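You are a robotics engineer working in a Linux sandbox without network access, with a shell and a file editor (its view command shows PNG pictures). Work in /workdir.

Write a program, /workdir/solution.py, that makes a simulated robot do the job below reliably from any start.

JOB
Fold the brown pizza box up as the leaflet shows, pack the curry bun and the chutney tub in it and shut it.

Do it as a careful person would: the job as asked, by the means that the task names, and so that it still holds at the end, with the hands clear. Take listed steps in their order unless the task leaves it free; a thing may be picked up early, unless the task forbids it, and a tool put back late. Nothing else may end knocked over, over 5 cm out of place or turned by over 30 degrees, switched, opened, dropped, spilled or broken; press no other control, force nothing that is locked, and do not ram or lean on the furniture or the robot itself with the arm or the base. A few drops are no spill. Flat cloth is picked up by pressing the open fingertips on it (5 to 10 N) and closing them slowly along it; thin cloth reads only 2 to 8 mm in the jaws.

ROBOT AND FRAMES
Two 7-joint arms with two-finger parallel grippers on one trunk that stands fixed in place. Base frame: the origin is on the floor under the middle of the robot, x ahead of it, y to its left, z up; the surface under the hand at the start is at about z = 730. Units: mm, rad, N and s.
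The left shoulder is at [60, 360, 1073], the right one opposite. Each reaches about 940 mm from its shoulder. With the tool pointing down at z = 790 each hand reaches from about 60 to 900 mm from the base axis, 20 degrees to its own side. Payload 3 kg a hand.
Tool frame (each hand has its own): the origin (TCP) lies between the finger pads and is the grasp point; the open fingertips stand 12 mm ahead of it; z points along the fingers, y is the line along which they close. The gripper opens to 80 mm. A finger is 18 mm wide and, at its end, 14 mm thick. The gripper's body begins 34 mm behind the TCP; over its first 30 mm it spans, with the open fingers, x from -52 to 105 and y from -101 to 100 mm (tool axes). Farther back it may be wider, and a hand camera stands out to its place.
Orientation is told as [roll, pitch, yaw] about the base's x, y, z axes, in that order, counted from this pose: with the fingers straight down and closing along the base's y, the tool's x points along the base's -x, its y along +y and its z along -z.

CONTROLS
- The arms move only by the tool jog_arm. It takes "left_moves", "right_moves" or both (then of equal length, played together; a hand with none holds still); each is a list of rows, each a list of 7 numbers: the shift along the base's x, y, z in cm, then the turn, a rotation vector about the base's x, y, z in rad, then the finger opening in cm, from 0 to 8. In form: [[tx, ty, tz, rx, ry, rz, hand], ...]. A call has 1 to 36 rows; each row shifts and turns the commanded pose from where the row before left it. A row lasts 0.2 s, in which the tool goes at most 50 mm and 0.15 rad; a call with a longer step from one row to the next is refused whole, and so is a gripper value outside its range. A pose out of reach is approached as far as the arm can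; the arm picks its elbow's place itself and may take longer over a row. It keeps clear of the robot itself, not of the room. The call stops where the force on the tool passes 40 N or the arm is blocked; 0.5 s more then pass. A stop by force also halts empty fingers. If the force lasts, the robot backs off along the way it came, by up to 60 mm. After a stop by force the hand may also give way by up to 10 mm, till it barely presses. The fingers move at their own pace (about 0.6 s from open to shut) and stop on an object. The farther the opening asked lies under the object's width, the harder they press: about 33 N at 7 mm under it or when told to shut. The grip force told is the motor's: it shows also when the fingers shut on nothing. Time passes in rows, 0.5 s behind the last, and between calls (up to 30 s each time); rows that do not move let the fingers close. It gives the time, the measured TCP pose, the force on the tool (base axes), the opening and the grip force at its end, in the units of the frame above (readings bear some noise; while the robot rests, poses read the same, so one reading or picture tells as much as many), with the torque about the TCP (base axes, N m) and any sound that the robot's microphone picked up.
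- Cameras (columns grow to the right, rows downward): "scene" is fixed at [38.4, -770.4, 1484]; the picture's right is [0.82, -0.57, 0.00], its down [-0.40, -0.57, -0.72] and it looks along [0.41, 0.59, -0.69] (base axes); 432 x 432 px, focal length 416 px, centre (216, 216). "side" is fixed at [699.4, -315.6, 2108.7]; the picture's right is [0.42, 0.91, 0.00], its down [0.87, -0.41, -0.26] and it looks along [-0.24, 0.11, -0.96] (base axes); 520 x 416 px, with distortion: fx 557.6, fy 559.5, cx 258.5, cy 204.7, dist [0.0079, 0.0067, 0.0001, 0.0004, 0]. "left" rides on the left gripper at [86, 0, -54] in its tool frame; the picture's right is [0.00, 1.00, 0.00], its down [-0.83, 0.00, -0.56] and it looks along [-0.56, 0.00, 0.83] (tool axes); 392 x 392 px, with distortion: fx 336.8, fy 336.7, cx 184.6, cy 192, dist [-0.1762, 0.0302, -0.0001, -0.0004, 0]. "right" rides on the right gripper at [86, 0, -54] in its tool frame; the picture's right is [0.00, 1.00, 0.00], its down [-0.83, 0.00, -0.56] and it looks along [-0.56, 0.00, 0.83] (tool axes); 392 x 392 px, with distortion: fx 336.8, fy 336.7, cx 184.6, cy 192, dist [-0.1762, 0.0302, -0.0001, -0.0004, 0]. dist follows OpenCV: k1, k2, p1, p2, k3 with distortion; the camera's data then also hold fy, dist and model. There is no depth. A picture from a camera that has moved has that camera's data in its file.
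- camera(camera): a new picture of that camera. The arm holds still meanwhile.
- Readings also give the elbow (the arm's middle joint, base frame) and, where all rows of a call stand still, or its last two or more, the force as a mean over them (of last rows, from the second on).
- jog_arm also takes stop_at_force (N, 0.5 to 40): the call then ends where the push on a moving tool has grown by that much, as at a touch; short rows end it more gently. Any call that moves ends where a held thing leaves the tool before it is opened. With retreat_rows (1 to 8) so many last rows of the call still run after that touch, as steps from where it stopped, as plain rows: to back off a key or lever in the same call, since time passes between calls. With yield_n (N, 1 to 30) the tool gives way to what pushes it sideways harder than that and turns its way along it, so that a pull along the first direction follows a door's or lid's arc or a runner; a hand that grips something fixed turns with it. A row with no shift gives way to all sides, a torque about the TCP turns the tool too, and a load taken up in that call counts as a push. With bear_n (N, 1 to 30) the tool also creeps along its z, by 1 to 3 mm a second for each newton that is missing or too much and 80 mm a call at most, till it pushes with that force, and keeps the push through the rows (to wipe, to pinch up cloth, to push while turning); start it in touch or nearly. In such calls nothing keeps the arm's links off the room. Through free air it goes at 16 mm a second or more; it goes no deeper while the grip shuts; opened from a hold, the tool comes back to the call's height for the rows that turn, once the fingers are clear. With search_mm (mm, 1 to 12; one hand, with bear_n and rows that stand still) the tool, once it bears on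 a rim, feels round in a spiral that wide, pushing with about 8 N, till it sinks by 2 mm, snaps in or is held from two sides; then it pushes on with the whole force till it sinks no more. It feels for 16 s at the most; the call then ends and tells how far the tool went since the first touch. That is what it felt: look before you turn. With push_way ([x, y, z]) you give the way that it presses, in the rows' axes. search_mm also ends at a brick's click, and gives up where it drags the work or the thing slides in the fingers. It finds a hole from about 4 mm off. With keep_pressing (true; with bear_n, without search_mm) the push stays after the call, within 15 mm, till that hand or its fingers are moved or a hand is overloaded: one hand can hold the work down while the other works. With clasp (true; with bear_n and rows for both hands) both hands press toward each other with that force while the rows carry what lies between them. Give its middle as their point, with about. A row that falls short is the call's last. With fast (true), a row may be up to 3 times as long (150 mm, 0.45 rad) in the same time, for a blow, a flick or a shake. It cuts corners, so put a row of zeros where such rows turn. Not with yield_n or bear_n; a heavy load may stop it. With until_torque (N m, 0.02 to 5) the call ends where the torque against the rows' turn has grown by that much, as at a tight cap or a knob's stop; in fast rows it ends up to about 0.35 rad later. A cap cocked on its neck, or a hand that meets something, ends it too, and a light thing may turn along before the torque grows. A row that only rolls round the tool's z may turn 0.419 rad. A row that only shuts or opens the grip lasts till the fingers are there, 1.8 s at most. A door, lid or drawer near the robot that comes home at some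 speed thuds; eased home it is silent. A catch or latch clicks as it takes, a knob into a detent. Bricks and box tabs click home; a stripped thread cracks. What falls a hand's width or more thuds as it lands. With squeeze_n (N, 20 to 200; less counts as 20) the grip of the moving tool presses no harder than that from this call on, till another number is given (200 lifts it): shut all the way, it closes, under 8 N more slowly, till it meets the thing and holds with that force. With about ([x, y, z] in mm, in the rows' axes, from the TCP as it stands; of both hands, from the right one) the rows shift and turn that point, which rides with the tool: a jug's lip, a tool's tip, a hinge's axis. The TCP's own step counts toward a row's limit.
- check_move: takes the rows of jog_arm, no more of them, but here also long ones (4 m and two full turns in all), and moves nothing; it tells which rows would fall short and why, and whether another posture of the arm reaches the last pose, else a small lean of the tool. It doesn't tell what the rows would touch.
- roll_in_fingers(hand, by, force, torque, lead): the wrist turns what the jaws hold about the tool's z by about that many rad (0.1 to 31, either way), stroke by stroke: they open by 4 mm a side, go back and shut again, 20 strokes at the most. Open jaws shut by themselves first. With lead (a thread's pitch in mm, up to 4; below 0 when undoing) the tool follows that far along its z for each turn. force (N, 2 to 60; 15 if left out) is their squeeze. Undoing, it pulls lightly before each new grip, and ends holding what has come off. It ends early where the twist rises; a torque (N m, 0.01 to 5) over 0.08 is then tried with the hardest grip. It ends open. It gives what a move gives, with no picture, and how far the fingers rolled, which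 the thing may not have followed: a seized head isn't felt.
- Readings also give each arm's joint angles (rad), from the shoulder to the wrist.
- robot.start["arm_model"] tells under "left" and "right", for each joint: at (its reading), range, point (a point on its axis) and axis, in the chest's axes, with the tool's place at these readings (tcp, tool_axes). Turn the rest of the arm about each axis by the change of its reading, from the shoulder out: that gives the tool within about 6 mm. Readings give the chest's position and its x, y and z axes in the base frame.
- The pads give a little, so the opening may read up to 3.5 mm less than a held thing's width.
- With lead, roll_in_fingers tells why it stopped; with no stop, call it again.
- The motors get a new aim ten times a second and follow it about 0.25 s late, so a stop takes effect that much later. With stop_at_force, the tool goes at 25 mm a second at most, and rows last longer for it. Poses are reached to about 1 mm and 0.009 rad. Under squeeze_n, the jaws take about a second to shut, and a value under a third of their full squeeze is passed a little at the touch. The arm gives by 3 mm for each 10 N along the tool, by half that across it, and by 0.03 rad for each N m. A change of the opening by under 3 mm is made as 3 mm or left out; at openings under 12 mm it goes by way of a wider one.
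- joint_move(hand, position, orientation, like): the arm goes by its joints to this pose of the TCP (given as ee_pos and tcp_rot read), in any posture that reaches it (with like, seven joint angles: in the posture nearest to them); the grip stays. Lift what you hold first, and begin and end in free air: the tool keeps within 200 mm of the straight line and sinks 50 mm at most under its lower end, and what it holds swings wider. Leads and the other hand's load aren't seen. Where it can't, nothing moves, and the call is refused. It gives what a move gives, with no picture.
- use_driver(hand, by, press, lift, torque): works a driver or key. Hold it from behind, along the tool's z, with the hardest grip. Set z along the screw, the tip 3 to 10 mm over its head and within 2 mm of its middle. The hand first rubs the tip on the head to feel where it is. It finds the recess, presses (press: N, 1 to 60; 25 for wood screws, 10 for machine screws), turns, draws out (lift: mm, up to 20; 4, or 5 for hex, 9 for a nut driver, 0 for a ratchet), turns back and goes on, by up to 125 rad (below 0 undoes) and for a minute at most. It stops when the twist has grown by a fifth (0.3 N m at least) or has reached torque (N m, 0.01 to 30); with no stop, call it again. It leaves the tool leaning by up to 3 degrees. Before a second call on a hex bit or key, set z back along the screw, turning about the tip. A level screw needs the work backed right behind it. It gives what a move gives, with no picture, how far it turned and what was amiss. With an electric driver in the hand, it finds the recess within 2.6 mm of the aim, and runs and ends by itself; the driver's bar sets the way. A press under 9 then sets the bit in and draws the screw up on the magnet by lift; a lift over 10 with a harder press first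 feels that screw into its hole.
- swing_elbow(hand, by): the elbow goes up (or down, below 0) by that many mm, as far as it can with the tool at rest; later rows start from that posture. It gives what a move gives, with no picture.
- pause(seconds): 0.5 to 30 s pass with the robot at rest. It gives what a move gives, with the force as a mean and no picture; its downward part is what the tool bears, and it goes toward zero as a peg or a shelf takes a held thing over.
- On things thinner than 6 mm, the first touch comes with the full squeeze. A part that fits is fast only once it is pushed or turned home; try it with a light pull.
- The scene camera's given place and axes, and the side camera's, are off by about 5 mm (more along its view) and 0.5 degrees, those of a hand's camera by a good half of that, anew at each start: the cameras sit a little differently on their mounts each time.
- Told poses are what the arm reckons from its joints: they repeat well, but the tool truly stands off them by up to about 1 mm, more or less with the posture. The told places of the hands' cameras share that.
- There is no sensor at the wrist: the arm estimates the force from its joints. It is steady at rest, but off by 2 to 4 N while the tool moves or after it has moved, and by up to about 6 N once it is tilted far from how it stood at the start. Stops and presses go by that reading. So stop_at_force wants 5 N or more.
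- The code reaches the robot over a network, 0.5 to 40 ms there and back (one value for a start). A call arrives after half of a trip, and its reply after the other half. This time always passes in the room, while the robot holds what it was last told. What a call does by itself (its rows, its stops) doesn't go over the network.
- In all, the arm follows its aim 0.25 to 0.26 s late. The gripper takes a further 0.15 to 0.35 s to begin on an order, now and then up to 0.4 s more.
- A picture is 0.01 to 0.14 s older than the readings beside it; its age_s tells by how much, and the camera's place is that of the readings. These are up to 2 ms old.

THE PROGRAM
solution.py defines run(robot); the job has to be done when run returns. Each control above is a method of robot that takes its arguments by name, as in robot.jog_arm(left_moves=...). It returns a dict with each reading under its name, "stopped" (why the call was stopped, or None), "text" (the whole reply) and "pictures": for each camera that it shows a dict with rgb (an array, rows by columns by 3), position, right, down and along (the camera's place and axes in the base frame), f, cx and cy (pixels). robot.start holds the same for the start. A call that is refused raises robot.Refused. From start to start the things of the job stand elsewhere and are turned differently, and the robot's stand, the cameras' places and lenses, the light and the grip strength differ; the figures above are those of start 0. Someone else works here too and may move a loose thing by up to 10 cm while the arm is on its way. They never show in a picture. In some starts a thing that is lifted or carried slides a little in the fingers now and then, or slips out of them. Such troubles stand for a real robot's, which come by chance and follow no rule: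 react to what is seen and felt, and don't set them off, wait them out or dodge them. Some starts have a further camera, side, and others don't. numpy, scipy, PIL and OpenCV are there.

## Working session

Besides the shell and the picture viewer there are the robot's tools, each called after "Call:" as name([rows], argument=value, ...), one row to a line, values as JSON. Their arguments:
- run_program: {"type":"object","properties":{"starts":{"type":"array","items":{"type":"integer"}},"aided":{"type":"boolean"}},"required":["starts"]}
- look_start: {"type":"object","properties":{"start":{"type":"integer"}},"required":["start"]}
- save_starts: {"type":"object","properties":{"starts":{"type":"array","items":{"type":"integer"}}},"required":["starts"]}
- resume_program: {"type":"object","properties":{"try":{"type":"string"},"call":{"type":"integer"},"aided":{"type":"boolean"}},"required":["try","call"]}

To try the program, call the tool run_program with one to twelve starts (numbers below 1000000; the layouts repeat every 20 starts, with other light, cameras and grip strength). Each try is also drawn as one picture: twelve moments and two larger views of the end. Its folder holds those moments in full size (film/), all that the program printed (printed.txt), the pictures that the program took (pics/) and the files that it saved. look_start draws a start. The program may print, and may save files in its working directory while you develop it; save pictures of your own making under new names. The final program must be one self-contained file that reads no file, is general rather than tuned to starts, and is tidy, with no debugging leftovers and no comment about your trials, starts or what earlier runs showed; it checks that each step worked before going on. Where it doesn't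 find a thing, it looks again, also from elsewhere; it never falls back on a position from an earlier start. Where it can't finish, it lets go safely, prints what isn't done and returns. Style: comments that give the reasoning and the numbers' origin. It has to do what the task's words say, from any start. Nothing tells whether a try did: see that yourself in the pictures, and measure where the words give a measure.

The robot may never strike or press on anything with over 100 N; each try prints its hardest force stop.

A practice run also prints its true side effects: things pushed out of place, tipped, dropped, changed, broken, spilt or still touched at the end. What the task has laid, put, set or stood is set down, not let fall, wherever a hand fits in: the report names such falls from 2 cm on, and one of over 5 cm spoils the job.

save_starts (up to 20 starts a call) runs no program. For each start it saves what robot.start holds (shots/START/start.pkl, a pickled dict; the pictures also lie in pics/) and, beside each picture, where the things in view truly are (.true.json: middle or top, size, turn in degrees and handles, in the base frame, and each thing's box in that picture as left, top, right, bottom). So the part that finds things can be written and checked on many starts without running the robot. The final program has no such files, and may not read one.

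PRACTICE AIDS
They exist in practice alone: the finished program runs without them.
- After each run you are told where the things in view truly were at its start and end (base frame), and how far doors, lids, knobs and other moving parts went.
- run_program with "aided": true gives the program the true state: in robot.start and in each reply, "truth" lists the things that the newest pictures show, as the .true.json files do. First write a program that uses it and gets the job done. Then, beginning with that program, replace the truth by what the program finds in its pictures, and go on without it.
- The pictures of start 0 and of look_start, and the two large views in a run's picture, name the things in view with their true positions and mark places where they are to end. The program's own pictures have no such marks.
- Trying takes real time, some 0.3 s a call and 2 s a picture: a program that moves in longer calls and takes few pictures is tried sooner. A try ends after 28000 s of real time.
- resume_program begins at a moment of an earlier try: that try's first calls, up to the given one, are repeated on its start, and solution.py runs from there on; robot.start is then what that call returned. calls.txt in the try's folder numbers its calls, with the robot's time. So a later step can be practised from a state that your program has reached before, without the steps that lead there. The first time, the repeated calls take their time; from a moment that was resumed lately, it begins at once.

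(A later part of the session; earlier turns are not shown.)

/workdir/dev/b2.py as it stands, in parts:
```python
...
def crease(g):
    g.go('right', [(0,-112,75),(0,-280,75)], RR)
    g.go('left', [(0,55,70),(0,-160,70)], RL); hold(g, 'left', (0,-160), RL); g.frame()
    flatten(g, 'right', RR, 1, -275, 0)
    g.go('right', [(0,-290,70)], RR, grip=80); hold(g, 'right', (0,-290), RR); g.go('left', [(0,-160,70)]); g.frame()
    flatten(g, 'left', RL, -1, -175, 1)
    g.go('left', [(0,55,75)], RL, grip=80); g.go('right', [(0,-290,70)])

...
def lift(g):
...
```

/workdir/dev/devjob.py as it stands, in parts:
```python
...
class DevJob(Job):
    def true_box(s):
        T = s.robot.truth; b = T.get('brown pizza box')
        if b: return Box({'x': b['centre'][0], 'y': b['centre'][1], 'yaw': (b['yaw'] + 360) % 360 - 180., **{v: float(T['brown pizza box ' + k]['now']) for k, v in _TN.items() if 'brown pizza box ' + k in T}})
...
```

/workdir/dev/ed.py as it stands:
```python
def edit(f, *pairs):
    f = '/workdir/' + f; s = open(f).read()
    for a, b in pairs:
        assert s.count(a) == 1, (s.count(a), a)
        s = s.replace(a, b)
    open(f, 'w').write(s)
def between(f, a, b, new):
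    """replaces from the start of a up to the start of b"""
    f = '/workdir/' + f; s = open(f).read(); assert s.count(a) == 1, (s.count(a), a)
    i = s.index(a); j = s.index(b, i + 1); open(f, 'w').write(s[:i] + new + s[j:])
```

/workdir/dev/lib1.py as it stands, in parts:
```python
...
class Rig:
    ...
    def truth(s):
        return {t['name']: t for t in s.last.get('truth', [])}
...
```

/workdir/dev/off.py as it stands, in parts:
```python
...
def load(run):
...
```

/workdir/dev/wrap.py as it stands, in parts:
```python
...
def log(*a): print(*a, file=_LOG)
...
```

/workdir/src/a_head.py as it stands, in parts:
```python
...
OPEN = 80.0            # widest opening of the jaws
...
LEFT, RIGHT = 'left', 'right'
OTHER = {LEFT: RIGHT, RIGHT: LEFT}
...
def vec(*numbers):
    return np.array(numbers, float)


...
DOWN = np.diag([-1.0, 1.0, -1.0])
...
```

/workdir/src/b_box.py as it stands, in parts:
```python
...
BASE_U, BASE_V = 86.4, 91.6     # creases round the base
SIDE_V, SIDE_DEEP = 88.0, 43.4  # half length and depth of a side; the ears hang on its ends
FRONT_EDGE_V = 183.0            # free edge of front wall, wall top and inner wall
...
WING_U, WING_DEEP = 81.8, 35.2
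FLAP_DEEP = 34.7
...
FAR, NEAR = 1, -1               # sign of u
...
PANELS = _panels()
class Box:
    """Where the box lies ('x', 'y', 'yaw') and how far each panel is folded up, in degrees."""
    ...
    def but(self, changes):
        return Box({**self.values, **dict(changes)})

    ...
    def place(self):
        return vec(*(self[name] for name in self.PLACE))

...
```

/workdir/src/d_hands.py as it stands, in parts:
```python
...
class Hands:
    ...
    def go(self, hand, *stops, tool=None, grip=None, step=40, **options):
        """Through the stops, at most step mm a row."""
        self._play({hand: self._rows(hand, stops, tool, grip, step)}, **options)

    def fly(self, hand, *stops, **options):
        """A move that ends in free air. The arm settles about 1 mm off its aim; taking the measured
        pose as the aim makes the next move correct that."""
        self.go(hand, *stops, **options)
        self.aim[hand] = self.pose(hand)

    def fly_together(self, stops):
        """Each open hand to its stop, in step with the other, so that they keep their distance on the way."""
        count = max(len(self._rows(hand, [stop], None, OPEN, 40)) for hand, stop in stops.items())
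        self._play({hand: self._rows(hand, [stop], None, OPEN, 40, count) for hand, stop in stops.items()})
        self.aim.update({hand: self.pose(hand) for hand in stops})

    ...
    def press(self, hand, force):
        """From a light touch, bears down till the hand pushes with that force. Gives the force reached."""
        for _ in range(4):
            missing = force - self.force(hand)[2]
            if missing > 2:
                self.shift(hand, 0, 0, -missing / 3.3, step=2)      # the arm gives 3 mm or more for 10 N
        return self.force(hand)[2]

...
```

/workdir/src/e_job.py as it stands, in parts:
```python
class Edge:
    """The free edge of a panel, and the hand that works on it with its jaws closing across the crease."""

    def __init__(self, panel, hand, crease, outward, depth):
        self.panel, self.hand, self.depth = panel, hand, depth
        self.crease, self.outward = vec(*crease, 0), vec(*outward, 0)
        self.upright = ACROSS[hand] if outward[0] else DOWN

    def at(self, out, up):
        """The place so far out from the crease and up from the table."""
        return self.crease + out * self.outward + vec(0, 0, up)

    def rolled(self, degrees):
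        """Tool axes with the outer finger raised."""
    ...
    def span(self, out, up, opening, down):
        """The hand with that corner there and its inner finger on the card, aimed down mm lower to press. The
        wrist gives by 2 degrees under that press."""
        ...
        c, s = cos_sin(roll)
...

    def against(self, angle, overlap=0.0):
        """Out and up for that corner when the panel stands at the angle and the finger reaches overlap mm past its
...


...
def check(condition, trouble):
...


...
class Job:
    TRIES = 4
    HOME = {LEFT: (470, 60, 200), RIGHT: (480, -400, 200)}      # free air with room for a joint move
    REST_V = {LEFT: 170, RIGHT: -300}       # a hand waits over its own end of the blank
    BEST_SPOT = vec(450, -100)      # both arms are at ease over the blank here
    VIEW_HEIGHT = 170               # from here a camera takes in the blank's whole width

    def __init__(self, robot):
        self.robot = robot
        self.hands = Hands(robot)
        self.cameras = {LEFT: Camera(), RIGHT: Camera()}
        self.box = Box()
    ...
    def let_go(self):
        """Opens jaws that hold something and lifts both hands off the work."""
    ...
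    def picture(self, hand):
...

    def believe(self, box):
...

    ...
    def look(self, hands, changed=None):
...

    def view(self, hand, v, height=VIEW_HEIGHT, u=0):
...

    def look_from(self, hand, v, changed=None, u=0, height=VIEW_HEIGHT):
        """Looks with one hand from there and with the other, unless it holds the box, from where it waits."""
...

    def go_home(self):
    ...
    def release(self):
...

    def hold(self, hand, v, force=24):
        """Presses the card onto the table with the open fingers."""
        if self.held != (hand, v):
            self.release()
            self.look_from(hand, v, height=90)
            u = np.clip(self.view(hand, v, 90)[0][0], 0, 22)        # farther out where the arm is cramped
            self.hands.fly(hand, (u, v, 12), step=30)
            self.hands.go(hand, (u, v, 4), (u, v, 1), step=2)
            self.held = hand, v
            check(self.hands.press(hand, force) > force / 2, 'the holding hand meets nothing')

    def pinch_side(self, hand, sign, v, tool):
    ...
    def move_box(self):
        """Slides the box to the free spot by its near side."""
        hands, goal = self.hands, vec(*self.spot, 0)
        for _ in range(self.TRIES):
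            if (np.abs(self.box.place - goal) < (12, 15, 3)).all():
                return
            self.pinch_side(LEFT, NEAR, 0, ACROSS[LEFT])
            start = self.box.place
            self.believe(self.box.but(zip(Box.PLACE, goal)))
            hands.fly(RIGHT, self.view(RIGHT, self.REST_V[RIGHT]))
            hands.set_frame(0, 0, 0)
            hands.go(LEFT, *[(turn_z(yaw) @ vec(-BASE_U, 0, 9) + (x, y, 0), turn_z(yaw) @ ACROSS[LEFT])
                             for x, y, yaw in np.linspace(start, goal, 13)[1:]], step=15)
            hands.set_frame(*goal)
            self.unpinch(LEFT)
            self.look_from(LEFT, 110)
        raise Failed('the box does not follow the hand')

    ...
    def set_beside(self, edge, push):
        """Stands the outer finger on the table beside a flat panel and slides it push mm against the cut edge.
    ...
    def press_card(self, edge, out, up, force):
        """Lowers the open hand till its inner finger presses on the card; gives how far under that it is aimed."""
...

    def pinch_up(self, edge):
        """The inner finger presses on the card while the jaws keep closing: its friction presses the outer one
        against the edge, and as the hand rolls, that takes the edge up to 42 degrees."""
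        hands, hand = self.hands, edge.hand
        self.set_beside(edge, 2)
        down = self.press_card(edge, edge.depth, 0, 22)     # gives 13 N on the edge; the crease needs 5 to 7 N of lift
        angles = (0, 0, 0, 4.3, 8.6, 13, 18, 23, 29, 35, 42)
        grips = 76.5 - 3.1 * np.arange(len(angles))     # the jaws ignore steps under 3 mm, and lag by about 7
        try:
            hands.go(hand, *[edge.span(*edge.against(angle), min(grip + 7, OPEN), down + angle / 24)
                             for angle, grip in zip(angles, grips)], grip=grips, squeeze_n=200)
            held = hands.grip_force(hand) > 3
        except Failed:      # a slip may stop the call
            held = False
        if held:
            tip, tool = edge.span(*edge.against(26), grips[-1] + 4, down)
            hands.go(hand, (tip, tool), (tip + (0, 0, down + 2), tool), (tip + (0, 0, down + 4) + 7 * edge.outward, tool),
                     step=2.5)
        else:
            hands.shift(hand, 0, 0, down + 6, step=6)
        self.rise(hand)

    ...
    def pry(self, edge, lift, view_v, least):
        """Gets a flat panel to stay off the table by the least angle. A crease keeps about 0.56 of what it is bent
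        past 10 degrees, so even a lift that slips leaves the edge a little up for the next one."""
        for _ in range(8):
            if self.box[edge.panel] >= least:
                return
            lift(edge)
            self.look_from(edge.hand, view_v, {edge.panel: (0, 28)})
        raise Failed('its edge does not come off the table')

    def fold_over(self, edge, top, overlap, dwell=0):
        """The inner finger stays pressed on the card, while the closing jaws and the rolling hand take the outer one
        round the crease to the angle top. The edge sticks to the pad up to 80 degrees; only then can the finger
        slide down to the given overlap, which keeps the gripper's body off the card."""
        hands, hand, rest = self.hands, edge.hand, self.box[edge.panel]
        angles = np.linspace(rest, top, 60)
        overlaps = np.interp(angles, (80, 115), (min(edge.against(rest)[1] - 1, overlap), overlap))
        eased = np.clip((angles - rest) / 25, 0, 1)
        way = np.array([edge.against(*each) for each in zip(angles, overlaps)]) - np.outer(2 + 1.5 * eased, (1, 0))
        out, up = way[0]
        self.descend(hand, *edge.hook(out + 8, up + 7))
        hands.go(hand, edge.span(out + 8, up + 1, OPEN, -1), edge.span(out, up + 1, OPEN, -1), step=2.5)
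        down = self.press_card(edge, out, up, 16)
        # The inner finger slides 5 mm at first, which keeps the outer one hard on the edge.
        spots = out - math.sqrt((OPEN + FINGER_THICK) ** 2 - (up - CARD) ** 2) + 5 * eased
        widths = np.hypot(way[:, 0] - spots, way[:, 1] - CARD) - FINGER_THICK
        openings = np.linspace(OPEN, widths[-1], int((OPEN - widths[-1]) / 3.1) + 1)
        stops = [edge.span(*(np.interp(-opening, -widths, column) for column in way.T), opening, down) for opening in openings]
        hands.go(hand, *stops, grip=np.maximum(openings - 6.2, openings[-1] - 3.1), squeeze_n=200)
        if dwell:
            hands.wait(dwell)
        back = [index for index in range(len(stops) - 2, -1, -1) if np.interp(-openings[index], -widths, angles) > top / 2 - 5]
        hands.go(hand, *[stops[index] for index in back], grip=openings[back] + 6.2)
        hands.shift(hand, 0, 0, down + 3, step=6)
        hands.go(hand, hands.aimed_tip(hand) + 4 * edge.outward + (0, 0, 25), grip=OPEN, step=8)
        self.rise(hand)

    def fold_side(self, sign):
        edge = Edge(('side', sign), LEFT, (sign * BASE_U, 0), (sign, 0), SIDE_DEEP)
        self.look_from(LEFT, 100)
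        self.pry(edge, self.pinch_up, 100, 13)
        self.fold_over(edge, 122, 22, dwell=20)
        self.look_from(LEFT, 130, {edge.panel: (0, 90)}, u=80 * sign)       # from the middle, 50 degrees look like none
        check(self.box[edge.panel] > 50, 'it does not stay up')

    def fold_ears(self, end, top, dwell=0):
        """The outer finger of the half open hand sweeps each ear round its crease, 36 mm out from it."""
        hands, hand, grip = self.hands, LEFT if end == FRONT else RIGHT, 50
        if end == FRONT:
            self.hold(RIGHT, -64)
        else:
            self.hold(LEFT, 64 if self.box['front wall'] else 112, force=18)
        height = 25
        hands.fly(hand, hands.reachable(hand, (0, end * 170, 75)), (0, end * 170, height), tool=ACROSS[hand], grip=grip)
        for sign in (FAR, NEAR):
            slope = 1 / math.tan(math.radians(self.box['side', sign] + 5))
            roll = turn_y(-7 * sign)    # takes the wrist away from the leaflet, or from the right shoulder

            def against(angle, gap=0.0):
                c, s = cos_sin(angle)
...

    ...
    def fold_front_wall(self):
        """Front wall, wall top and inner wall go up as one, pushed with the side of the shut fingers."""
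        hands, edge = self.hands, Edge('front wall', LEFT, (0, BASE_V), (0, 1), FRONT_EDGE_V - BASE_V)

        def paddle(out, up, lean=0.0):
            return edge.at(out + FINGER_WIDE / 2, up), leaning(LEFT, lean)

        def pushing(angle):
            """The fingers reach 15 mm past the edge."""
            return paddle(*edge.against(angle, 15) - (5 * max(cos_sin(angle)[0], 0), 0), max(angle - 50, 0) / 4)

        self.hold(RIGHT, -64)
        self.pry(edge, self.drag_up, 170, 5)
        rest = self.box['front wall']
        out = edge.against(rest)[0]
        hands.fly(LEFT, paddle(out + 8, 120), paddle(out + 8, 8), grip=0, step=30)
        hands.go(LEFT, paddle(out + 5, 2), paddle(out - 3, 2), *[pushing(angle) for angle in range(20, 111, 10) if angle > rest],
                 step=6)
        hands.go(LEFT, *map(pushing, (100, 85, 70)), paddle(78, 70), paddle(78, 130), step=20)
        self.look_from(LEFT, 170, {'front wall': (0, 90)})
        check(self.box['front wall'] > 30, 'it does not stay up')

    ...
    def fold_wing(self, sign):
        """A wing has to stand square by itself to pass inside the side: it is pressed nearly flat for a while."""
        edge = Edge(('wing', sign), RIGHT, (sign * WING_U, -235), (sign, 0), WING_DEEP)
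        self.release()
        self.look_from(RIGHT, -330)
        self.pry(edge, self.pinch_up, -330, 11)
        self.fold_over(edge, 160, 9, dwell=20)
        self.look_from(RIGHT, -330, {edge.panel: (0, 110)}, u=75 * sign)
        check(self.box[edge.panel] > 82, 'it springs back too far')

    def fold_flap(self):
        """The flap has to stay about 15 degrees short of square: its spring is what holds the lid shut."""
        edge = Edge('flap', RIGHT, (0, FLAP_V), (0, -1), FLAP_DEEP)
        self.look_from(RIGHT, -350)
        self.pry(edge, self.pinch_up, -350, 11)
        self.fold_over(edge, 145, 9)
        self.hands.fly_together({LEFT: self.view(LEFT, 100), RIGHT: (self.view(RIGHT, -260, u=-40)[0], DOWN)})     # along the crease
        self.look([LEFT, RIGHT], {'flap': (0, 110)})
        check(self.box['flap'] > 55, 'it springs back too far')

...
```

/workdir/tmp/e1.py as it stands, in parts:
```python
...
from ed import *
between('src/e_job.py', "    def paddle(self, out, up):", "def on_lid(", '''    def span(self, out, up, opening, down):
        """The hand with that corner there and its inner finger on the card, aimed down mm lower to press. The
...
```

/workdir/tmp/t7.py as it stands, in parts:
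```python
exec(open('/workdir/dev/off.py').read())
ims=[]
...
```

```bash
cd /workdir; cat dev/wrap.py dev/devjob.py; grep -n "def bend" -A32 tmp/src_bak2/e_job.py; grep -n "def fold_wing" -A14 tmp/src_bak2/e_job.py
```

```text
# ---- development harness (never part of the final program)
import pickle as _pickle, base64 as _b64, traceback as _tb, time as _time
np.set_printoptions(precision=1, suppress=True, linewidth=200)
_LOG = open('log.txt', 'w', buffering=1)
def log(*a): print(*a, file=_LOG)
_SHORT = {'left side':'Ls','right side':'Rs','left front ear':'Lfe','right front ear':'Rfe','left back ear':'Lbe','right back ear':'Rbe','front wall':'fw','wall top':'wt','inner wall':'iw','back wall':'bw','lid':'lid','left lid wing':'Lw','right lid wing':'Rw','lid flap':'fl'}
class Spy:
    """Passes calls on, and logs each with the truth if there is any."""
    def __init__(s, robot, n=0):
        s._r = robot; s.start = robot.start; s.Refused = robot.Refused; s.n = n; s.seen = {}; s.hands = None; s.shots = []; s.truth = {}; s.t0 = _time.time()
    def __getattr__(s, name):
        def call(**kw):
            import sys
            s.n += 1
            f = sys._getframe(1); who = []
            while f:
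                n = f.f_code.co_name
                if not n.startswith(('_', '<')) and n not in ('go', 'fly', 'shift', 'jaws', 'fly_together', 'run', 'call'): who.append(n)
                f = f.f_back
            try: r = getattr(s._r, name)(**kw)
            except Exception as e:
                log(f'[{s.n}] {name} REFUSED {e}'); raise
            s.note(name, kw, r, who[0] if who else '')
            return r
        return call
    def note(s, name, kw, r, who):
        out = f'[{s.n}] {who}'
        H = s.hands
        if name == 'camera':
            s.shots.append({'n': s.n, 'cam': kw['camera'], 'pic': r['pictures'][kw['camera']], 'truth': r.get('truth'), 'reading': {k: v for k, v in H.reading.items() if k not in ('pictures', 'truth', 'text', 'arm_model')}})
            out += ' cam ' + kw['camera']
        elif H is not None and 'left_ee_pos' in r:
            old = H.reading; H.reading = r
            for h in (LEFT, RIGHT):
                if h + '_moves' in kw or kw.get('hand') == h or np.linalg.norm(H.force(h)) > 9:
                    out += ' %s(%.1f %.1f %.1f) F(%.0f %.0f %.0f)' % (h[0].upper(), *H.tip(h), *H.force(h))
                    if r[h + '_grip_force'] > 0.8 and r[h + '_opening'] > 1: out += ' g%.1f/%.1fN' % (r[h + '_opening'], r[h + '_grip_force'])
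            H.reading = old
        if r.get('truth'): s.truth.update({t['name']: t for t in r['truth']})
        for k, v in _SHORT.items():
            t = s.truth.get('brown pizza box ' + k)
            if t and abs(t['now'] - s.seen.get(v, 0)) > 2.2: s.seen[v] = t['now']; out += f" {v}={t['now']:.0f}"
        for k, v in (('brown pizza box', 'box'), ('curry bun', 'bun'), ('chutney tub', 'tub'), ('serving board', 'board'), ('pizza box leaflet', 'leaf')):
            t = s.truth.get(k)
            if t:
                now = np.array(t['centre'] + [(t['yaw'] + (360 if v == 'box' else 180)) % 360 - 180, t['tilt']])
                if v not in s.seen or np.abs(now - s.seen[v]).max() > 1.5: s.seen[v] = now; out += ' %s<%.0f %.0f %.0f %.0f/%.0f>' % (v, *now)
        if r.get('stopped'): out += ' STOP ' + r['stopped'][:110]
        for k in r:
            if 'out of reach' in k: out += ' SHORT ' + r[k][:110]
        for l in r.get('text', '').split('\n'):
            if l and not l.startswith(('left', 'right', 'chest', 'time', 'stop')) and name != 'camera': out += ' | ' + l[:80]
        log(out)
    def dump(s):
        for d in s.shots: d['pic'] = dict(d['pic']); d['pic']['rgb'] = cv2.imencode('.png', np.asarray(d['pic']['rgb']))[1].tobytes()
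        _pickle.dump(s.shots, open('shots.pkl', 'wb'))
        log('real time %.0f s' % (_time.time() - s.t0))


_TN = {'left side':('side',1),'right side':('side',-1),'left front ear':('ear',1,1),'right front ear':('ear',-1,1),'left back ear':('ear',1,-1),'right back ear':('ear',-1,-1),'front wall':'front wall','wall top':'wall top','inner wall':'inner wall','back wall':'back wall','lid':'lid','left lid wing':('wing',1),'right lid wing':('wing',-1),'lid flap':'flap'}
_SN = {v: _SHORT[k] for k, v in _TN.items()}
_fit_box = fit_box
def fit_box(*a, **k):
    r = _fit_box(*a, **k); DevJob.share = r[1]; return r
class DevJob(Job):
    def true_box(s):
        T = s.robot.truth; b = T.get('brown pizza box')
        if b: return Box({'x': b['centre'][0], 'y': b['centre'][1], 'yaw': (b['yaw'] + 360) % 360 - 180., **{v: float(T['brown pizza box ' + k]['now']) for k, v in _TN.items() if 'brown pizza box ' + k in T}})
    def fit(s, box, pictures, changed=None):
        changed = changed or {}; t0 = _time.process_time(); err = None
        s.robot.fits.append({'n': s.robot.n, 'count': len(pictures), 'box': dict(box.values), 'changed': changed, 'cams': {h: (c.gains, c.offset.copy()) for h, c in s.cameras.items()}})
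        try: Job.fit(s, box, pictures, changed)
        except Failed as e: err = e
        s.report(changed, t0)
        if TRUST and s.true_box():
            T = s.true_box(); s.believe(T.but({k: 0.0 for k in PANELS if abs(T[k]) < 2.5 and not box[k]}))
        elif err: raise err
    def report(s, changed=(), t0=None):
        T = s.true_box(); out = '    fit %.2f' % DevJob.share + (' %.1fs' % (_time.process_time() - t0) if t0 else '')
        if T:
            d = s.box.place - T.place; out += ' err(%.1f %.1f %.1f)' % (*(turn_z(-T['yaw'])[:2, :2] @ d[:2]), d[2])
            out += ''.join(' %s %.0f/%.0f' % (_SN[k], s.box[k], T[k]) for k in _SN if k in changed or abs(s.box[k] - T[k]) > 6)
        else: out += ' at(%.1f %.1f %.1f)' % tuple(s.box.place) + ''.join(' %s %.0f' % (_SN[k], s.box[k]) for k in changed)
        log(out)
    def survey(s):
        Job.survey(s); s.report(); log('    spot', s.spot, {t.name: p for t, p in s.last_seen.items()}, [c.offset * [1, 1, 1, 57, 57, 57] for c in s.cameras.values()])
    def attempt(s, name, step):
        if s.skip:
            s.skip = name != STATE['name']; return True
        if s.stop: return False
        log('==', name, 't=%.0f' % s.hands.reading['time'], 'elbows', [np.array(s.hands.reading[h + '_elbow']).round() for h in (LEFT, RIGHT)])
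        def logged():
            try: step()
            except Exception as e: log('!!', name, repr(e)[:300]); raise
        ok = Job.attempt(s, name, logged)
        st = {'name': name, 'n': s.robot.n, 'box': s.box.values, 'held': s.held, 'seen': {t.name: p for t, p in s.last_seen.items()}, 'cams': {h: c.__dict__ for h, c in s.cameras.items()},
              'hands': {k: v for k, v in s.hands.__dict__.items() if k not in ('robot', 'reading')}, 'reading': {k: v for k, v in s.hands.reading.items() if k not in ('pictures', 'truth', 'arm_model')}, 'spy': s.robot.seen,
              'extra': {k: v for k, v in s.__dict__.items() if k not in ('robot', 'hands', 'cameras', 'box', 'held', 'last_seen', 'skip', 'stop')}}
        _pickle.dump(st, open('state_%s.pkl' % name.replace(' ', '_'), 'wb'))
        s.stop = bool(UNTIL and UNTIL in name)
        return ok
def run(robot):
    global STATE
    if robot.start['time'] < 1: STATE = None
    spy = Spy(robot); job = DevJob(spy); spy.hands = job.hands; job.skip = bool(STATE); job.stop = False; spy.fits = []
    if TRIES: job.TRIES = TRIES
    if STATE:
        spy.n = STATE['n']; spy.seen = STATE['spy']; job.box = Box(STATE['box']); job.held = STATE['held']; job.last_seen = {t: STATE['seen'][t.name] for t in (BUN, TUB)}
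        job.hands.__dict__.update(STATE['hands']); job.hands.reading = STATE['reading']; job.__dict__.update(STATE['extra'])
        for h, c in STATE['cams'].items(): job.cameras[h].__dict__.update(c)
    try: job.work()
    except Exception: log(_tb.format_exc()); raise
    finally:
        spy.dump(); _pickle.dump(spy.fits, open('fits.pkl', 'wb'))
349:    def bend(self, edge, finger, top, under, dwell=0, press=()):
350-        """Slides the finger under a pried panel and carries it over to the angle top. The longer the crease is
351-        kept there, the less it springs back."""
352-        hands, hand, depth = self.hands, edge.hand, edge.depth
353-        rest = max(self.box[edge.panel], 0)
354-        out = depth * cos_sin(rest)[0]
355-        hands.fly(hand, finger(out + 8, depth + 30), finger(out + 8, 8), grip=OPEN * (finger == edge.hook), step=30)
356-        way = [edge.arc(angle, 5, under) for angle in (*range(20, top, 10), top) if angle > rest]
357-        hands.go(hand, *[finger(*place) for place in ((out + 5, 2), (out - 3, 2), *way, *press)], step=6)
358-        if dwell:
359-            hands.wait(dwell)
360-        back = [edge.arc(angle, 5, under) for angle in range(top - 10, 60, -15)]
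361-        clear = (0.8 * depth + 5, 0.75 * depth), (0.8 * depth + 5, depth + 40)
362-        hands.go(hand, *[finger(*place) for place in (*back, *clear)], step=20)
363-
364-    def fold_side(self, sign):
365-        edge = Edge(('side', sign), LEFT, (sign * BASE_U, 58), (sign, 0), SIDE_DEEP)
366-        self.stand_by(RIGHT, -70, 130)
367-        self.pry(edge, self.pinch_up, 130)
368-        self.hold(RIGHT, -58, 130)
369-        self.bend(edge, edge.hook, 128, 10, dwell=20)
370-        self.look_from(LEFT, 130, {edge.panel: (0, 90)}, u=80 * sign)
371-        check(self.box[edge.panel] > 50, 'it does not stay up')
372-
373-    def fold_ears(self, end, top, dwell=0):
374-        """The outer finger of the half open hand sweeps each ear round its crease, 36 mm out from it."""
375-        hands, hand, grip = self.hands, LEFT if end == FRONT else RIGHT, 50
376-        if end == FRONT:
377-            self.hold(RIGHT, -62, 130)
378-        else:
379-            self.hold(LEFT, 55 if self.box['front wall'] else 112, -130, force=18)
380-        height = 25
381-        hands.fly(hand, hands.reachable(hand, (0, end * 170, 75)), (0, end * 170, height), tool=ACROSS[hand], grip=grip)
466:    def fold_wing(self, sign):
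467-        """A wing has to stand square by itself to pass inside the side: it is pressed down flat for a while."""
468-        hand, v, view_v, holder, held_v = (LEFT, -187, -120, RIGHT, -298) if sign == NEAR else (RIGHT, -278, -330, LEFT, -165)
469-        edge = Edge(('wing', sign), hand, (sign * WING_U, v), (sign, 0), WING_DEEP)
470-        self.stand_by(holder, held_v + 15 * sign, view_v)
471-        self.pry(edge, self.pinch_up, view_v)
472-        self.hold(holder, held_v, view_v)
473-        self.bend(edge, edge.hook, 160, 9, dwell=20, press=[(-25, up) for up in (9, 7, 5)])
474-        self.look_from(hand, view_v, {edge.panel: (0, 110)}, u=75 * sign)
475-        check(self.box[edge.panel] > 82, 'it springs back too far')
476-
477-    def fold_flap(self):
478-        """The flap has to stay about 15 degrees short of square: its spring is what holds the lid shut."""
479-        edge = Edge('flap', RIGHT, (0, FLAP_V), (0, -1), FLAP_DEEP)
480-        self.stand_by(LEFT, -100, -350)
```

```bash
cd /workdir; cat src/c_sight.py
```

```text
# ---------------------------------------------------------------------------------------- seeing

class Camera:
    """What is learnt about a hand camera: its colour cast and how far it sits off its told place."""

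    MOUNT_ERROR = vec(3, 3, 3, 0.005, 0.005, 0.005)     # mm and rad: a good half of 5 mm and 0.5 degrees

    def __init__(self):
        self.gains = None
        self.offset = np.zeros(6)

    def balance(self, rgb):
        """The table is grey and fills most of the first picture: make it so."""
        rgb = np.asarray(rgb, np.float32)
        if self.gains is None:
            top = rgb.max(axis=2)
            pale = rgb[(top > 60) & (top < 240) & (rgb.min(axis=2) > 0.72 * top)]
            self.gains = np.median(pale[:, 1:2] / pale, axis=0)
        return rgb * self.gains


def hand_blocks(opening, own):
    """Blocks in the tool frame (low and high corner) that enclose a hand, with a few mm to spare."""
    blocks = [((-13, opening / 2 - 4, -15), (13, opening / 2 + 19, 16)),
              ((-15, opening / 2 - 4, -45), (15, opening / 2 + 32, -15))]
    blocks += [((x0, -y1, z0), (x1, -y0, z1)) for (x0, y0, z0), (x1, y1, z1) in blocks]
    return blocks if own else blocks + [((-55, -105, -110), (110, 105, -30)), ((-110, -110, -400), (110, 110, -110))]


def card_coloured(rgb):
    """Card has about 35 % less blue than green (less so where the picture is nearly burnt out) and 20 % less
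    green than red. The table and the leaflet are paler, the board and the floor redder."""
    red, green, blue = np.moveaxis(rgb, -1, 0)
    return (green - blue > np.minimum(0.17 * green + 3, 25)) & (green > 0.66 * red) & (green < 1.05 * red)


class Picture:
    """A hand camera's picture, with the places of both hands at that moment."""

    def __init__(self, camera, data, hands):
        self.camera = camera
        self.rgb = camera.balance(data['rgb'])
        self.yellow = self.rgb[..., 1] - self.rgb[..., 2]
        self.told_eye = vec(*data['position'])
        self.told_axes = np.column_stack([data['right'], data['down'], data['along']])
        self.focal, self.centre = vec(data['f'], data['fy']), vec(data['cx'], data['cy']) - 0.5
        self.lens = vec(*data['dist'])
        self.hands = hands      # (TCP, tool axes, blocks) of each

    def view(self):
        offset = self.camera.offset
        return self.told_eye + self.told_axes @ offset[:3], self.told_axes @ cv2.Rodrigues(offset[3:])[0]

    def project(self, points):
        """Columns and rows of points; far off the picture for those that are out of view."""
        eye, axes = self.view()
        x, y, z = np.moveaxis((points - eye) @ axes, -1, 0)
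        ahead = np.hypot(x, y) < 1.1 * z
        x, y = x / np.where(ahead, z, np.inf), y / np.where(ahead, z, np.inf)
        k1, k2, p1, p2, k3 = self.lens
        r2 = x * x + y * y
        scale = 1 + r2 * (k1 + r2 * (k2 + r2 * k3))
        bent = np.stack([x * scale + 2 * p1 * x * y + p2 * (r2 + 2 * x * x),
                         y * scale + 2 * p2 * x * y + p1 * (r2 + 2 * y * y)], axis=-1)
        return np.where(ahead[..., None], self.centre + self.focal * bent, -1e3)

    def rays(self, pixels):
        matrix = np.array([[self.focal[0], 0, self.centre[0]], [0, self.focal[1], self.centre[1]], [0, 0, 1]])
        flat = cv2.undistortPoints(np.asarray(pixels, float).reshape(-1, 1, 2), matrix, self.lens)[:, 0]
        return unit(np.column_stack([flat, np.ones(len(flat))]) @ self.view()[1].T)

    def hidden(self, rays):
        """Which of the rays meet a hand."""
        hit = np.zeros(rays.shape[:-1], bool)
        for tcp, tool, blocks in self.hands:
            eye, own_rays = tool.T @ (self.view()[0] - tcp), rays @ tool + 1e-12
            for low, high in blocks:
                a, b = (low - eye) / own_rays, (high - eye) / own_rays
                hit |= np.maximum(np.minimum(a, b).max(axis=-1), 0) < np.maximum(a, b).min(axis=-1)
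        return hit

    def within(self, pixels, margin=1):
        return ((pixels > margin) & (pixels < np.array(self.yellow.shape[::-1]) - 1 - margin)).all(axis=-1)

    def grid(self, step=4):
        """Rays through a grid of pixels that no hand hides, and whether each shows card."""
        rows, columns = np.mgrid[step // 2:self.rgb.shape[0]:step, step // 2:self.rgb.shape[1]:step].reshape(2, -1)
        rays = self.rays(np.column_stack([columns, rows]))
        clear = ~self.hidden(rays)
        return rays[clear], card_coloured(self.rgb[rows, columns])[clear]


def sample(image, pixels):
    return cv2.remap(image, pixels.astype(np.float32), None, cv2.INTER_LINEAR, borderMode=cv2.BORDER_REPLICATE)


class Outline:
    """The points of a box's rim that stand out against the background in one picture, each matched
    with the place nearby where the card's colour really ends."""

    def __init__(self, box, picture, reach):
        self.picture = picture
        eye = picture.view()[0]
        owners, own_points, along, outward = [], [], [], []
        for index, (name, turn, shift, own_eye, height) in enumerate(box.faces(eye)):
            panel = PANELS[name]
            owners.append(np.full(len(panel.rim), index))
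            own_points.append(np.column_stack([panel.rim, np.full(len(panel.rim), height)]))
            outward.append(panel.outward @ turn[:, :2].T)
            along.append(np.cross(outward[-1], turn[:, 2]))
        self.owners, self.own_points, along, outward = map(np.concatenate, (owners, own_points, along, outward))

        points = self.points(box)
        pixels, rays = picture.project(points), unit(points - eye)
        aside = unit(np.cross(rays, along))
        aside *= np.sign((aside * outward).sum(axis=1, keepdims=True))
        pixel, gap = 1 / picture.focal[0], 5 / np.linalg.norm(points - eye, axis=1, keepdims=True)
        keep = picture.within(pixels, 4) & box.covers(eye, rays - 3 * pixel * aside)
        for angle in (pixel, gap / 2, gap, 5 * pixel):      # slits under 5 mm show no background
            keep &= ~box.covers(eye, rays + angle * aside)
        keep &= ~picture.hidden(rays)
        self.owners, self.own_points, pixels = self.owners[keep], self.own_points[keep], pixels[keep]
        self.normals = unit((picture.project(points + along)[keep] - pixels) @ [[0, -1], [1, 0]])
        self.normals *= np.sign((self.normals * (picture.project(points + aside)[keep] - pixels)).sum(axis=1, keepdims=True))
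        self.targets, self.found = self._match(pixels, reach) if keep.any() else (pixels, np.zeros(0, bool))

    def _match(self, pixels, reach):
        """The steepest fall of yellow along each normal, within reach pixels."""
        steps = np.arange(-reach - 3, reach + 3.1, 0.5)
        profile = sample(self.picture.yellow, pixels[:, None] + steps[:, None] * self.normals[:, None])
        fall = cv2.filter2D(profile, -1, np.array([[1, 2, 2, 1.5, 0, -1.5, -2, -2, -1]]) / 6.5)
        best = 6 + np.argmax(fall[:, 6:-6] * (1 - 0.3 * (steps[6:-6] / reach) ** 2), axis=1)
        before, peak, after = (fall[np.arange(len(best)), best + i] for i in (-1, 0, 1))
        fine = np.clip(0.25 * (after - before) / np.maximum(2 * peak - before - after, 1e-3), -0.5, 0.5)
        targets = pixels + (steps[best] + fine)[:, None] * self.normals
        inside = sample(self.picture.rgb, (targets - 2.5 * self.normals)[:, None])[:, 0]
        return targets, card_coloured(inside) & (peak > 0.3 * (inside[:, 1] - inside[:, 2])) & (peak > 6)

    def points(self, box):
        turns, shifts = map(np.array, zip(*box.frames().values()))
        return np.einsum('nij,nj->ni', turns[self.owners], self.own_points) + shifts[self.owners]

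    def misses(self, box):
        """How many pixels the matched points lie off the rim of this box."""
        return ((self.picture.project(self.points(box)) - self.targets) * self.normals).sum(axis=1)[self.found]


def fit_box(box, pictures, loose, cameras=(), reaches=(16, 8, 4, 3)):
    """Fits the values named in loose (name: how far it may be off) and the given cameras' offsets to the
    pictures. Returns the box and the share of its rim that then lies on an edge."""
    names = list(loose)
    guess = np.concatenate([[box[name] for name in names], np.zeros(6 * len(cameras))])
    spread = np.concatenate([[loose[name] for name in names], *[Camera.MOUNT_ERROR] * len(cameras)])
    values = np.concatenate([guess[:len(names)], *[camera.offset for camera in cameras]])

    def take(values):
        for camera, offset in zip(cameras, values[len(names):].reshape(-1, 6)):
            camera.offset = offset.copy()
        return box.but(zip(names, values))

    for reach in reaches:
        outlines = [Outline(take(values), picture, reach) for picture in pictures]

        def errors(values):
            # Neighbouring points err alike, so each counts less than its own 0.3 pixel would suggest.
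            trial = take(values)
            misses = np.concatenate([outline.misses(trial) for outline in outlines])
            return np.concatenate([misses / (1 + (4 * misses / reach) ** 2) ** 0.4, (values - guess) / spread])

        values = least_squares(errors, values, x_scale=spread, max_nfev=12).x
    box = take(values)
    on_edge = sum((np.abs(outline.misses(box)) < 2).sum() for outline in outlines)
    return box, on_edge / max(sum(len(outline.found) for outline in outlines), 100)


def agreement(box, grids):
    """Pixels of card that this box would cover, less those of background that it would."""
    return sum((2 * card[box.covers(eye, rays)] - 1).sum() for eye, rays, card in grids)


def sweep(box, pictures, choices):
    """Each choice lists changes to the box. Makes, choice by choice, the one that agrees best with the
    pictures; of equally good ones the smallest."""
    grids = [(picture.view()[0], *picture.grid()) for picture in pictures]
    for changes in choices:
        box = box.but(max(changes, key=lambda change: agreement(box.but(change), grids)
                          - 0.1 * sum(abs(value - box[name]) for name, value in change.items())))
    return box


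class TopView:
    """Several pictures laid out on the table's plane: rows run along x, columns along y."""

    CELL = 2.0
    CORNER = vec(100, -800)
    SHAPE = (400, 700)

    def __init__(self, pictures, height=0.0):
        self.places = self.CORNER + self.CELL * np.moveaxis(np.indices(self.SHAPE), 0, -1)
        points = np.dstack([self.places, np.full(self.SHAPE, TABLE_Z + height)])
        self.rgb, self.contrast = np.zeros((*self.SHAPE, 3), np.float32), np.zeros(self.SHAPE, np.float32)
        nearest = np.full(self.SHAPE, np.inf)
        for picture in pictures:
            rays, pixels = points - picture.view()[0], picture.project(points)
            distance = np.linalg.norm(rays, axis=-1)
            better = picture.within(pixels, 3) & (distance < nearest)
            better[better] = ~picture.hidden(rays[better])
            nearest[better] = distance[better]
            self.rgb[better] = sample(picture.rgb, pixels)[better]
            # Change of brightness across 3 pixels, as a share of it: the same in light and shade.
            grey = np.log(cv2.GaussianBlur(picture.rgb[..., 1], (0, 0), 1.0) + 25)
            self.contrast[better] = sample(cv2.morphologyEx(grey, cv2.MORPH_GRADIENT, np.ones((3, 3))), pixels)[better]
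        self.seen = np.isfinite(nearest)

    def footprint(self, box):
        """Cells under the box."""
        mask = np.zeros(self.SHAPE, np.uint8)
        for name, (turn, shift) in box.frames().items():
            corners = PANELS[name].corners @ turn[:2, :2].T + shift[:2]
            cv2.fillConvexPoly(mask, np.rint((corners - self.CORNER) / self.CELL).astype(np.int32)[:, ::-1], 1)
        return mask

    def find_box(self, box):
        """The place where the box, folded as given, covers most card and has least round it."""
        card = np.where(card_coloured(self.rgb), 1, -1).astype(np.float32) * self.seen
        half = 190      # cells: the blank reaches 350 mm from the middle of its base
        card = cv2.copyMakeBorder(card, half, half, half, half, cv2.BORDER_CONSTANT, value=0)
        x, y = self.CORNER + self.CELL * half

        def best_at(yaw):
            inner = self.footprint(box.but({'x': x, 'y': y, 'yaw': yaw}))[:2 * half + 1, :2 * half + 1]
            pattern = 2.0 * inner - cv2.dilate(inner, np.ones((21, 21)))
            _, score, _, (column, row) = cv2.minMaxLoc(cv2.matchTemplate(card, pattern.astype(np.float32), cv2.TM_CCORR))
            return score, *self.places[row, column], yaw

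        rough = max(map(best_at, range(-180, 180, 6)))[3]
        return box.but(zip(Box.PLACE, max(map(best_at, range(rough - 4, rough + 5)))[1:]))

    def table_edge(self):
        """The x at which the grey table begins."""
        grey = self.seen & (self.rgb.min(axis=2) > 0.75 * self.rgb.max(axis=2)) & (self.rgb[..., 1] > 60)
        table = (grey | card_coloured(self.rgb)).sum(axis=1) > 0.6 * self.seen.sum(axis=1)
        deep = np.convolve(table, np.ones(30), 'valid') == 30
        return self.places[np.argmax(deep), 0, 0]

    def clutter(self, box):
        """Places of the sharp edges on the table that are not the box's own; shadows are softer."""
        sharp = (self.contrast > 0.16) & ~cv2.dilate(self.footprint(box), np.ones((9, 9))).astype(bool)
        sharp &= self.places[..., 0] > self.table_edge() + 12
        _, labels, stats, _ = cv2.connectedComponentsWithStats(sharp.astype(np.uint8))
        return self.places[sharp & (stats[labels, cv2.CC_STAT_AREA] > 15)]
```

```bash
cd /workdir; cp -r src tmp/src_bak3; cat > tmp/e2.py <<'EOF'
import sys; sys.path.insert(0, '/workdir/dev')
from ed import *
f = 'src/e_job.py'
edit(f,
('''    """The free edge of a panel, and the hand that works on it with its jaws closing across the crease."""

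    def __init__(self, panel, hand, crease, outward, depth):
        self.panel, self.hand, self.depth = panel, hand, depth
''', '''    """The free edge of a panel, the hand that works on it with its jaws closing across the crease, and the v at
    which the other hand holds the card down meanwhile."""

    def __init__(self, panel, hand, crease, outward, depth, held_v):
        self.panel, self.hand, self.depth, self.held_v = panel, hand, depth, held_v
'''),
('''            self.held = hand, v
            check(self.hands.press(hand, force) > force / 2, 'the holding hand meets nothing')
''', '''            self.held = hand, v
        check(self.hands.press(hand, force) > force / 2, 'the holding hand meets nothing')
'''),
('''        self.set_beside(edge, 2)
        down = self.press_card(edge, edge.depth, 0, 22)     # gives 13 N on the edge; the crease needs 5 to 7 N of lift
''', '''        self.set_beside(edge, self.PUSH)
        down = self.press_card(edge, edge.depth - self.PUSH, 0, self.PRESS)
'''),
('''            hands.go(hand, *[edge.span(*edge.against(angle), min(grip + 7, OPEN), down + angle / 24)
''', '''            hands.go(hand, *[edge.span(*edge.against(angle) - (self.PUSH + angle * self.MORE / 42, 0), min(grip + 7, OPEN), down + angle / 24)
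'''),
('''                return
            lift(edge)
''', '''                return
            self.hold(OTHER[edge.hand], edge.held_v, 28)
            lift(edge)
'''),
('''        hands, hand, rest = self.hands, edge.hand, self.box[edge.panel]
        angles = np.linspace(rest, top, 60)
''', '''        self.hold(OTHER[edge.hand], edge.held_v, 28)
        hands, hand, rest = self.hands, edge.hand, self.box[edge.panel]
        angles = np.linspace(rest, top, 60)
'''),
('''np.outer(2 + 1.5 * eased, (1, 0))''', '''np.outer(self.PUSH + 1.5 * eased, (1, 0))'''),
('''down = self.press_card(edge, out, up, 16)''', '''down = self.press_card(edge, out, up, self.PRESS)'''),
('''LEFT, (sign * BASE_U, 0), (sign, 0), SIDE_DEEP)
        self.look_from(LEFT, 100)
        self.pry(edge, self.pinch_up, 100, 13)
''', '''LEFT, (sign * BASE_U, 62), (sign, 0), SIDE_DEEP, -78)
        self.hold(RIGHT, edge.held_v)
        self.look_from(LEFT, 130)
        self.pry(edge, self.pinch_up, 130, 12)
'''),
('''(0, 1), FRONT_EDGE_V - BASE_V)''', '''(0, 1), FRONT_EDGE_V - BASE_V, -64)'''),
('''        self.hold(RIGHT, -64)
        self.pry(edge, self.drag_up, 170, 5)
''', '''        self.pry(edge, self.drag_up, 170, 5)
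        self.hold(RIGHT, edge.held_v)
'''),
('''(sign * WING_U, -235), (sign, 0), WING_DEEP)
        self.release()
''', '''(sign * WING_U, -200), (sign, 0), WING_DEEP, -40)
        self.hold(LEFT, edge.held_v)
'''),
('''(0, -1), FLAP_DEEP)
''', '''(0, -1), FLAP_DEEP, -40)
        self.hold(LEFT, edge.held_v)
'''),
('''        self.hands.fly_together({LEFT: self.view(LEFT, 100), RIGHT: (self.view(RIGHT, -260, u=-40)[0], DOWN)})     # along the crease
        self.look([LEFT, RIGHT], {'flap': (0, 110)})
''', '''        self.hands.fly(RIGHT, self.view(RIGHT, -260, u=-40)[0], tool=DOWN)      # looks along the crease
        self.look([RIGHT], {'flap': (0, 110)})
'''),
('''        hands, goal = self.hands, vec(*self.spot, 0)
        for _ in range(self.TRIES):
            if (np.abs(self.box.place - goal) < (12, 15, 3)).all():
                return
''', '''        hands, goal = self.hands, vec(*self.spot, 0)
        for _ in range(self.TRIES):
            if (np.abs(self.box.place - goal) < (12, 15, 3)).all():
                return
            self.release()
            hands.fly(RIGHT, self.view(RIGHT, self.REST_V[RIGHT]))
'''),
('''    TRIES = 4
''', '''    TRIES = 4
    PUSH, MORE, PRESS = 3, 3, 15
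'''),
)
EOF
python3 tmp/e2.py
cat > tmp/study3.py <<'EOF'

def _setup(self):
    self.robot.truth.update({t['name']: t for t in self.robot.start['truth']})
    self.believe(Box(zip(Box.PLACE, self.true_box().place))); self.go_home()
    self.hands.fly_together({LEFT: self.view(LEFT, 170), RIGHT: self.view(RIGHT, -300)}); self.picture(RIGHT)
    self.spot = self.box.place[:2]
    k = int(self.box['x']) % 2
    self.PUSH, self.MORE, self.PRESS = [(3, 3, 15), (5, 3, 15)][k]
    log('@@', self.PUSH, self.MORE, self.PRESS)
def _look(self, hands, changed=None):
    T = self.true_box(); self.believe(T.but({k: 0.0 for k in PANELS if abs(T[k]) < 2.5}))
DevJob.look = _look
def _soft(self, f):
    try: f()
    except Failed as e: log('!!', e); self.let_go(); self.look(())
Job.steps = lambda self: [('setup', lambda: _setup(self))] + [(n, lambda f=f: _soft(self, f)) for n, f in (
    ('near side', lambda: self.fold_side(NEAR)), ('far side', lambda: self.fold_side(FAR)),
    ('near wing', lambda: self.fold_wing(NEAR)), ('far wing', lambda: self.fold_wing(FAR)), ('flap', self.fold_flap))]
EOF
./mk extra=tmp/study3.py; python3 - <<'EOF'
import json,glob
for s in range(20):
    f=f'/workdir/shots/{s}/pics/000_scene.true.json'
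    try: T=json.load(open(f))
    except Exception as e: print(s, glob.glob(f'/workdir/shots/{s}/*')[:3]); continue
    T = T if isinstance(T,list) else T.get('things',T)
    d={t['name']:t for t in T}
    print(s, d['brown pizza box']['centre'][:2], d['brown pizza box']['yaw'], d.get('pizza box leaflet',{}).get('centre'))
EOF
```

```text
0 [393.0, -231.0] -177.0 [713.0, -348.0, 863.0]
1 [466.0, -11.0] 147.0 [742.0, -170.0, 863.0]
2 [469.0, -206.0] -170.0 [776.0, -152.0, 863.0]
3 [376.0, -83.0] 171.0 [676.0, -199.0, 863.0]
4 [441.0, -192.0] 177.0 [787.0, -308.0, 863.0]
5 [444.0, -151.0] 162.0 [707.0, -298.0, 863.0]
6 [565.0, -227.0] 141.0 None
7 [524.0, -155.0] 179.0 [757.0, -209.0, 863.0]
8 [419.0, -156.0] 172.0 [738.0, -152.0, 863.0]
9 [463.0, -157.0] 177.0 [732.0, -244.0, 863.0]
10 [353.0, -227.0] -177.0 [675.0, -271.0, 863.0]
11 [431.0, -168.0] -168.0 [684.0, -182.0, 863.0]
12 [425.0, -134.0] 177.0 [728.0, -242.0, 863.0]
13 [510.0, -41.0] 143.0 [807.0, -156.0, 863.0]
14 [469.0, -190.0] -165.0 [748.0, -197.0, 863.0]
15 [417.0, -200.0] -174.0 [673.0, -322.0, 863.0]
16 [411.0, -132.0] 170.0 [719.0, -248.0, 863.0]
17 [453.0, -222.0] -169.0 [752.0, -274.0, 863.0]
18 [423.0, 32.0] -178.0 [665.0, -155.0, 863.0]
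19 [424.0, -155.0] -152.0 [762.0, -167.0, 863.0]
```

```bash
cd /workdir; sed -i "s/k = int(self.box\['x'\]) % 2/k = int(self.box['x'] > 435)/" tmp/study3.py; ./mk extra=tmp/study3.py
```

```text
(no output)
```

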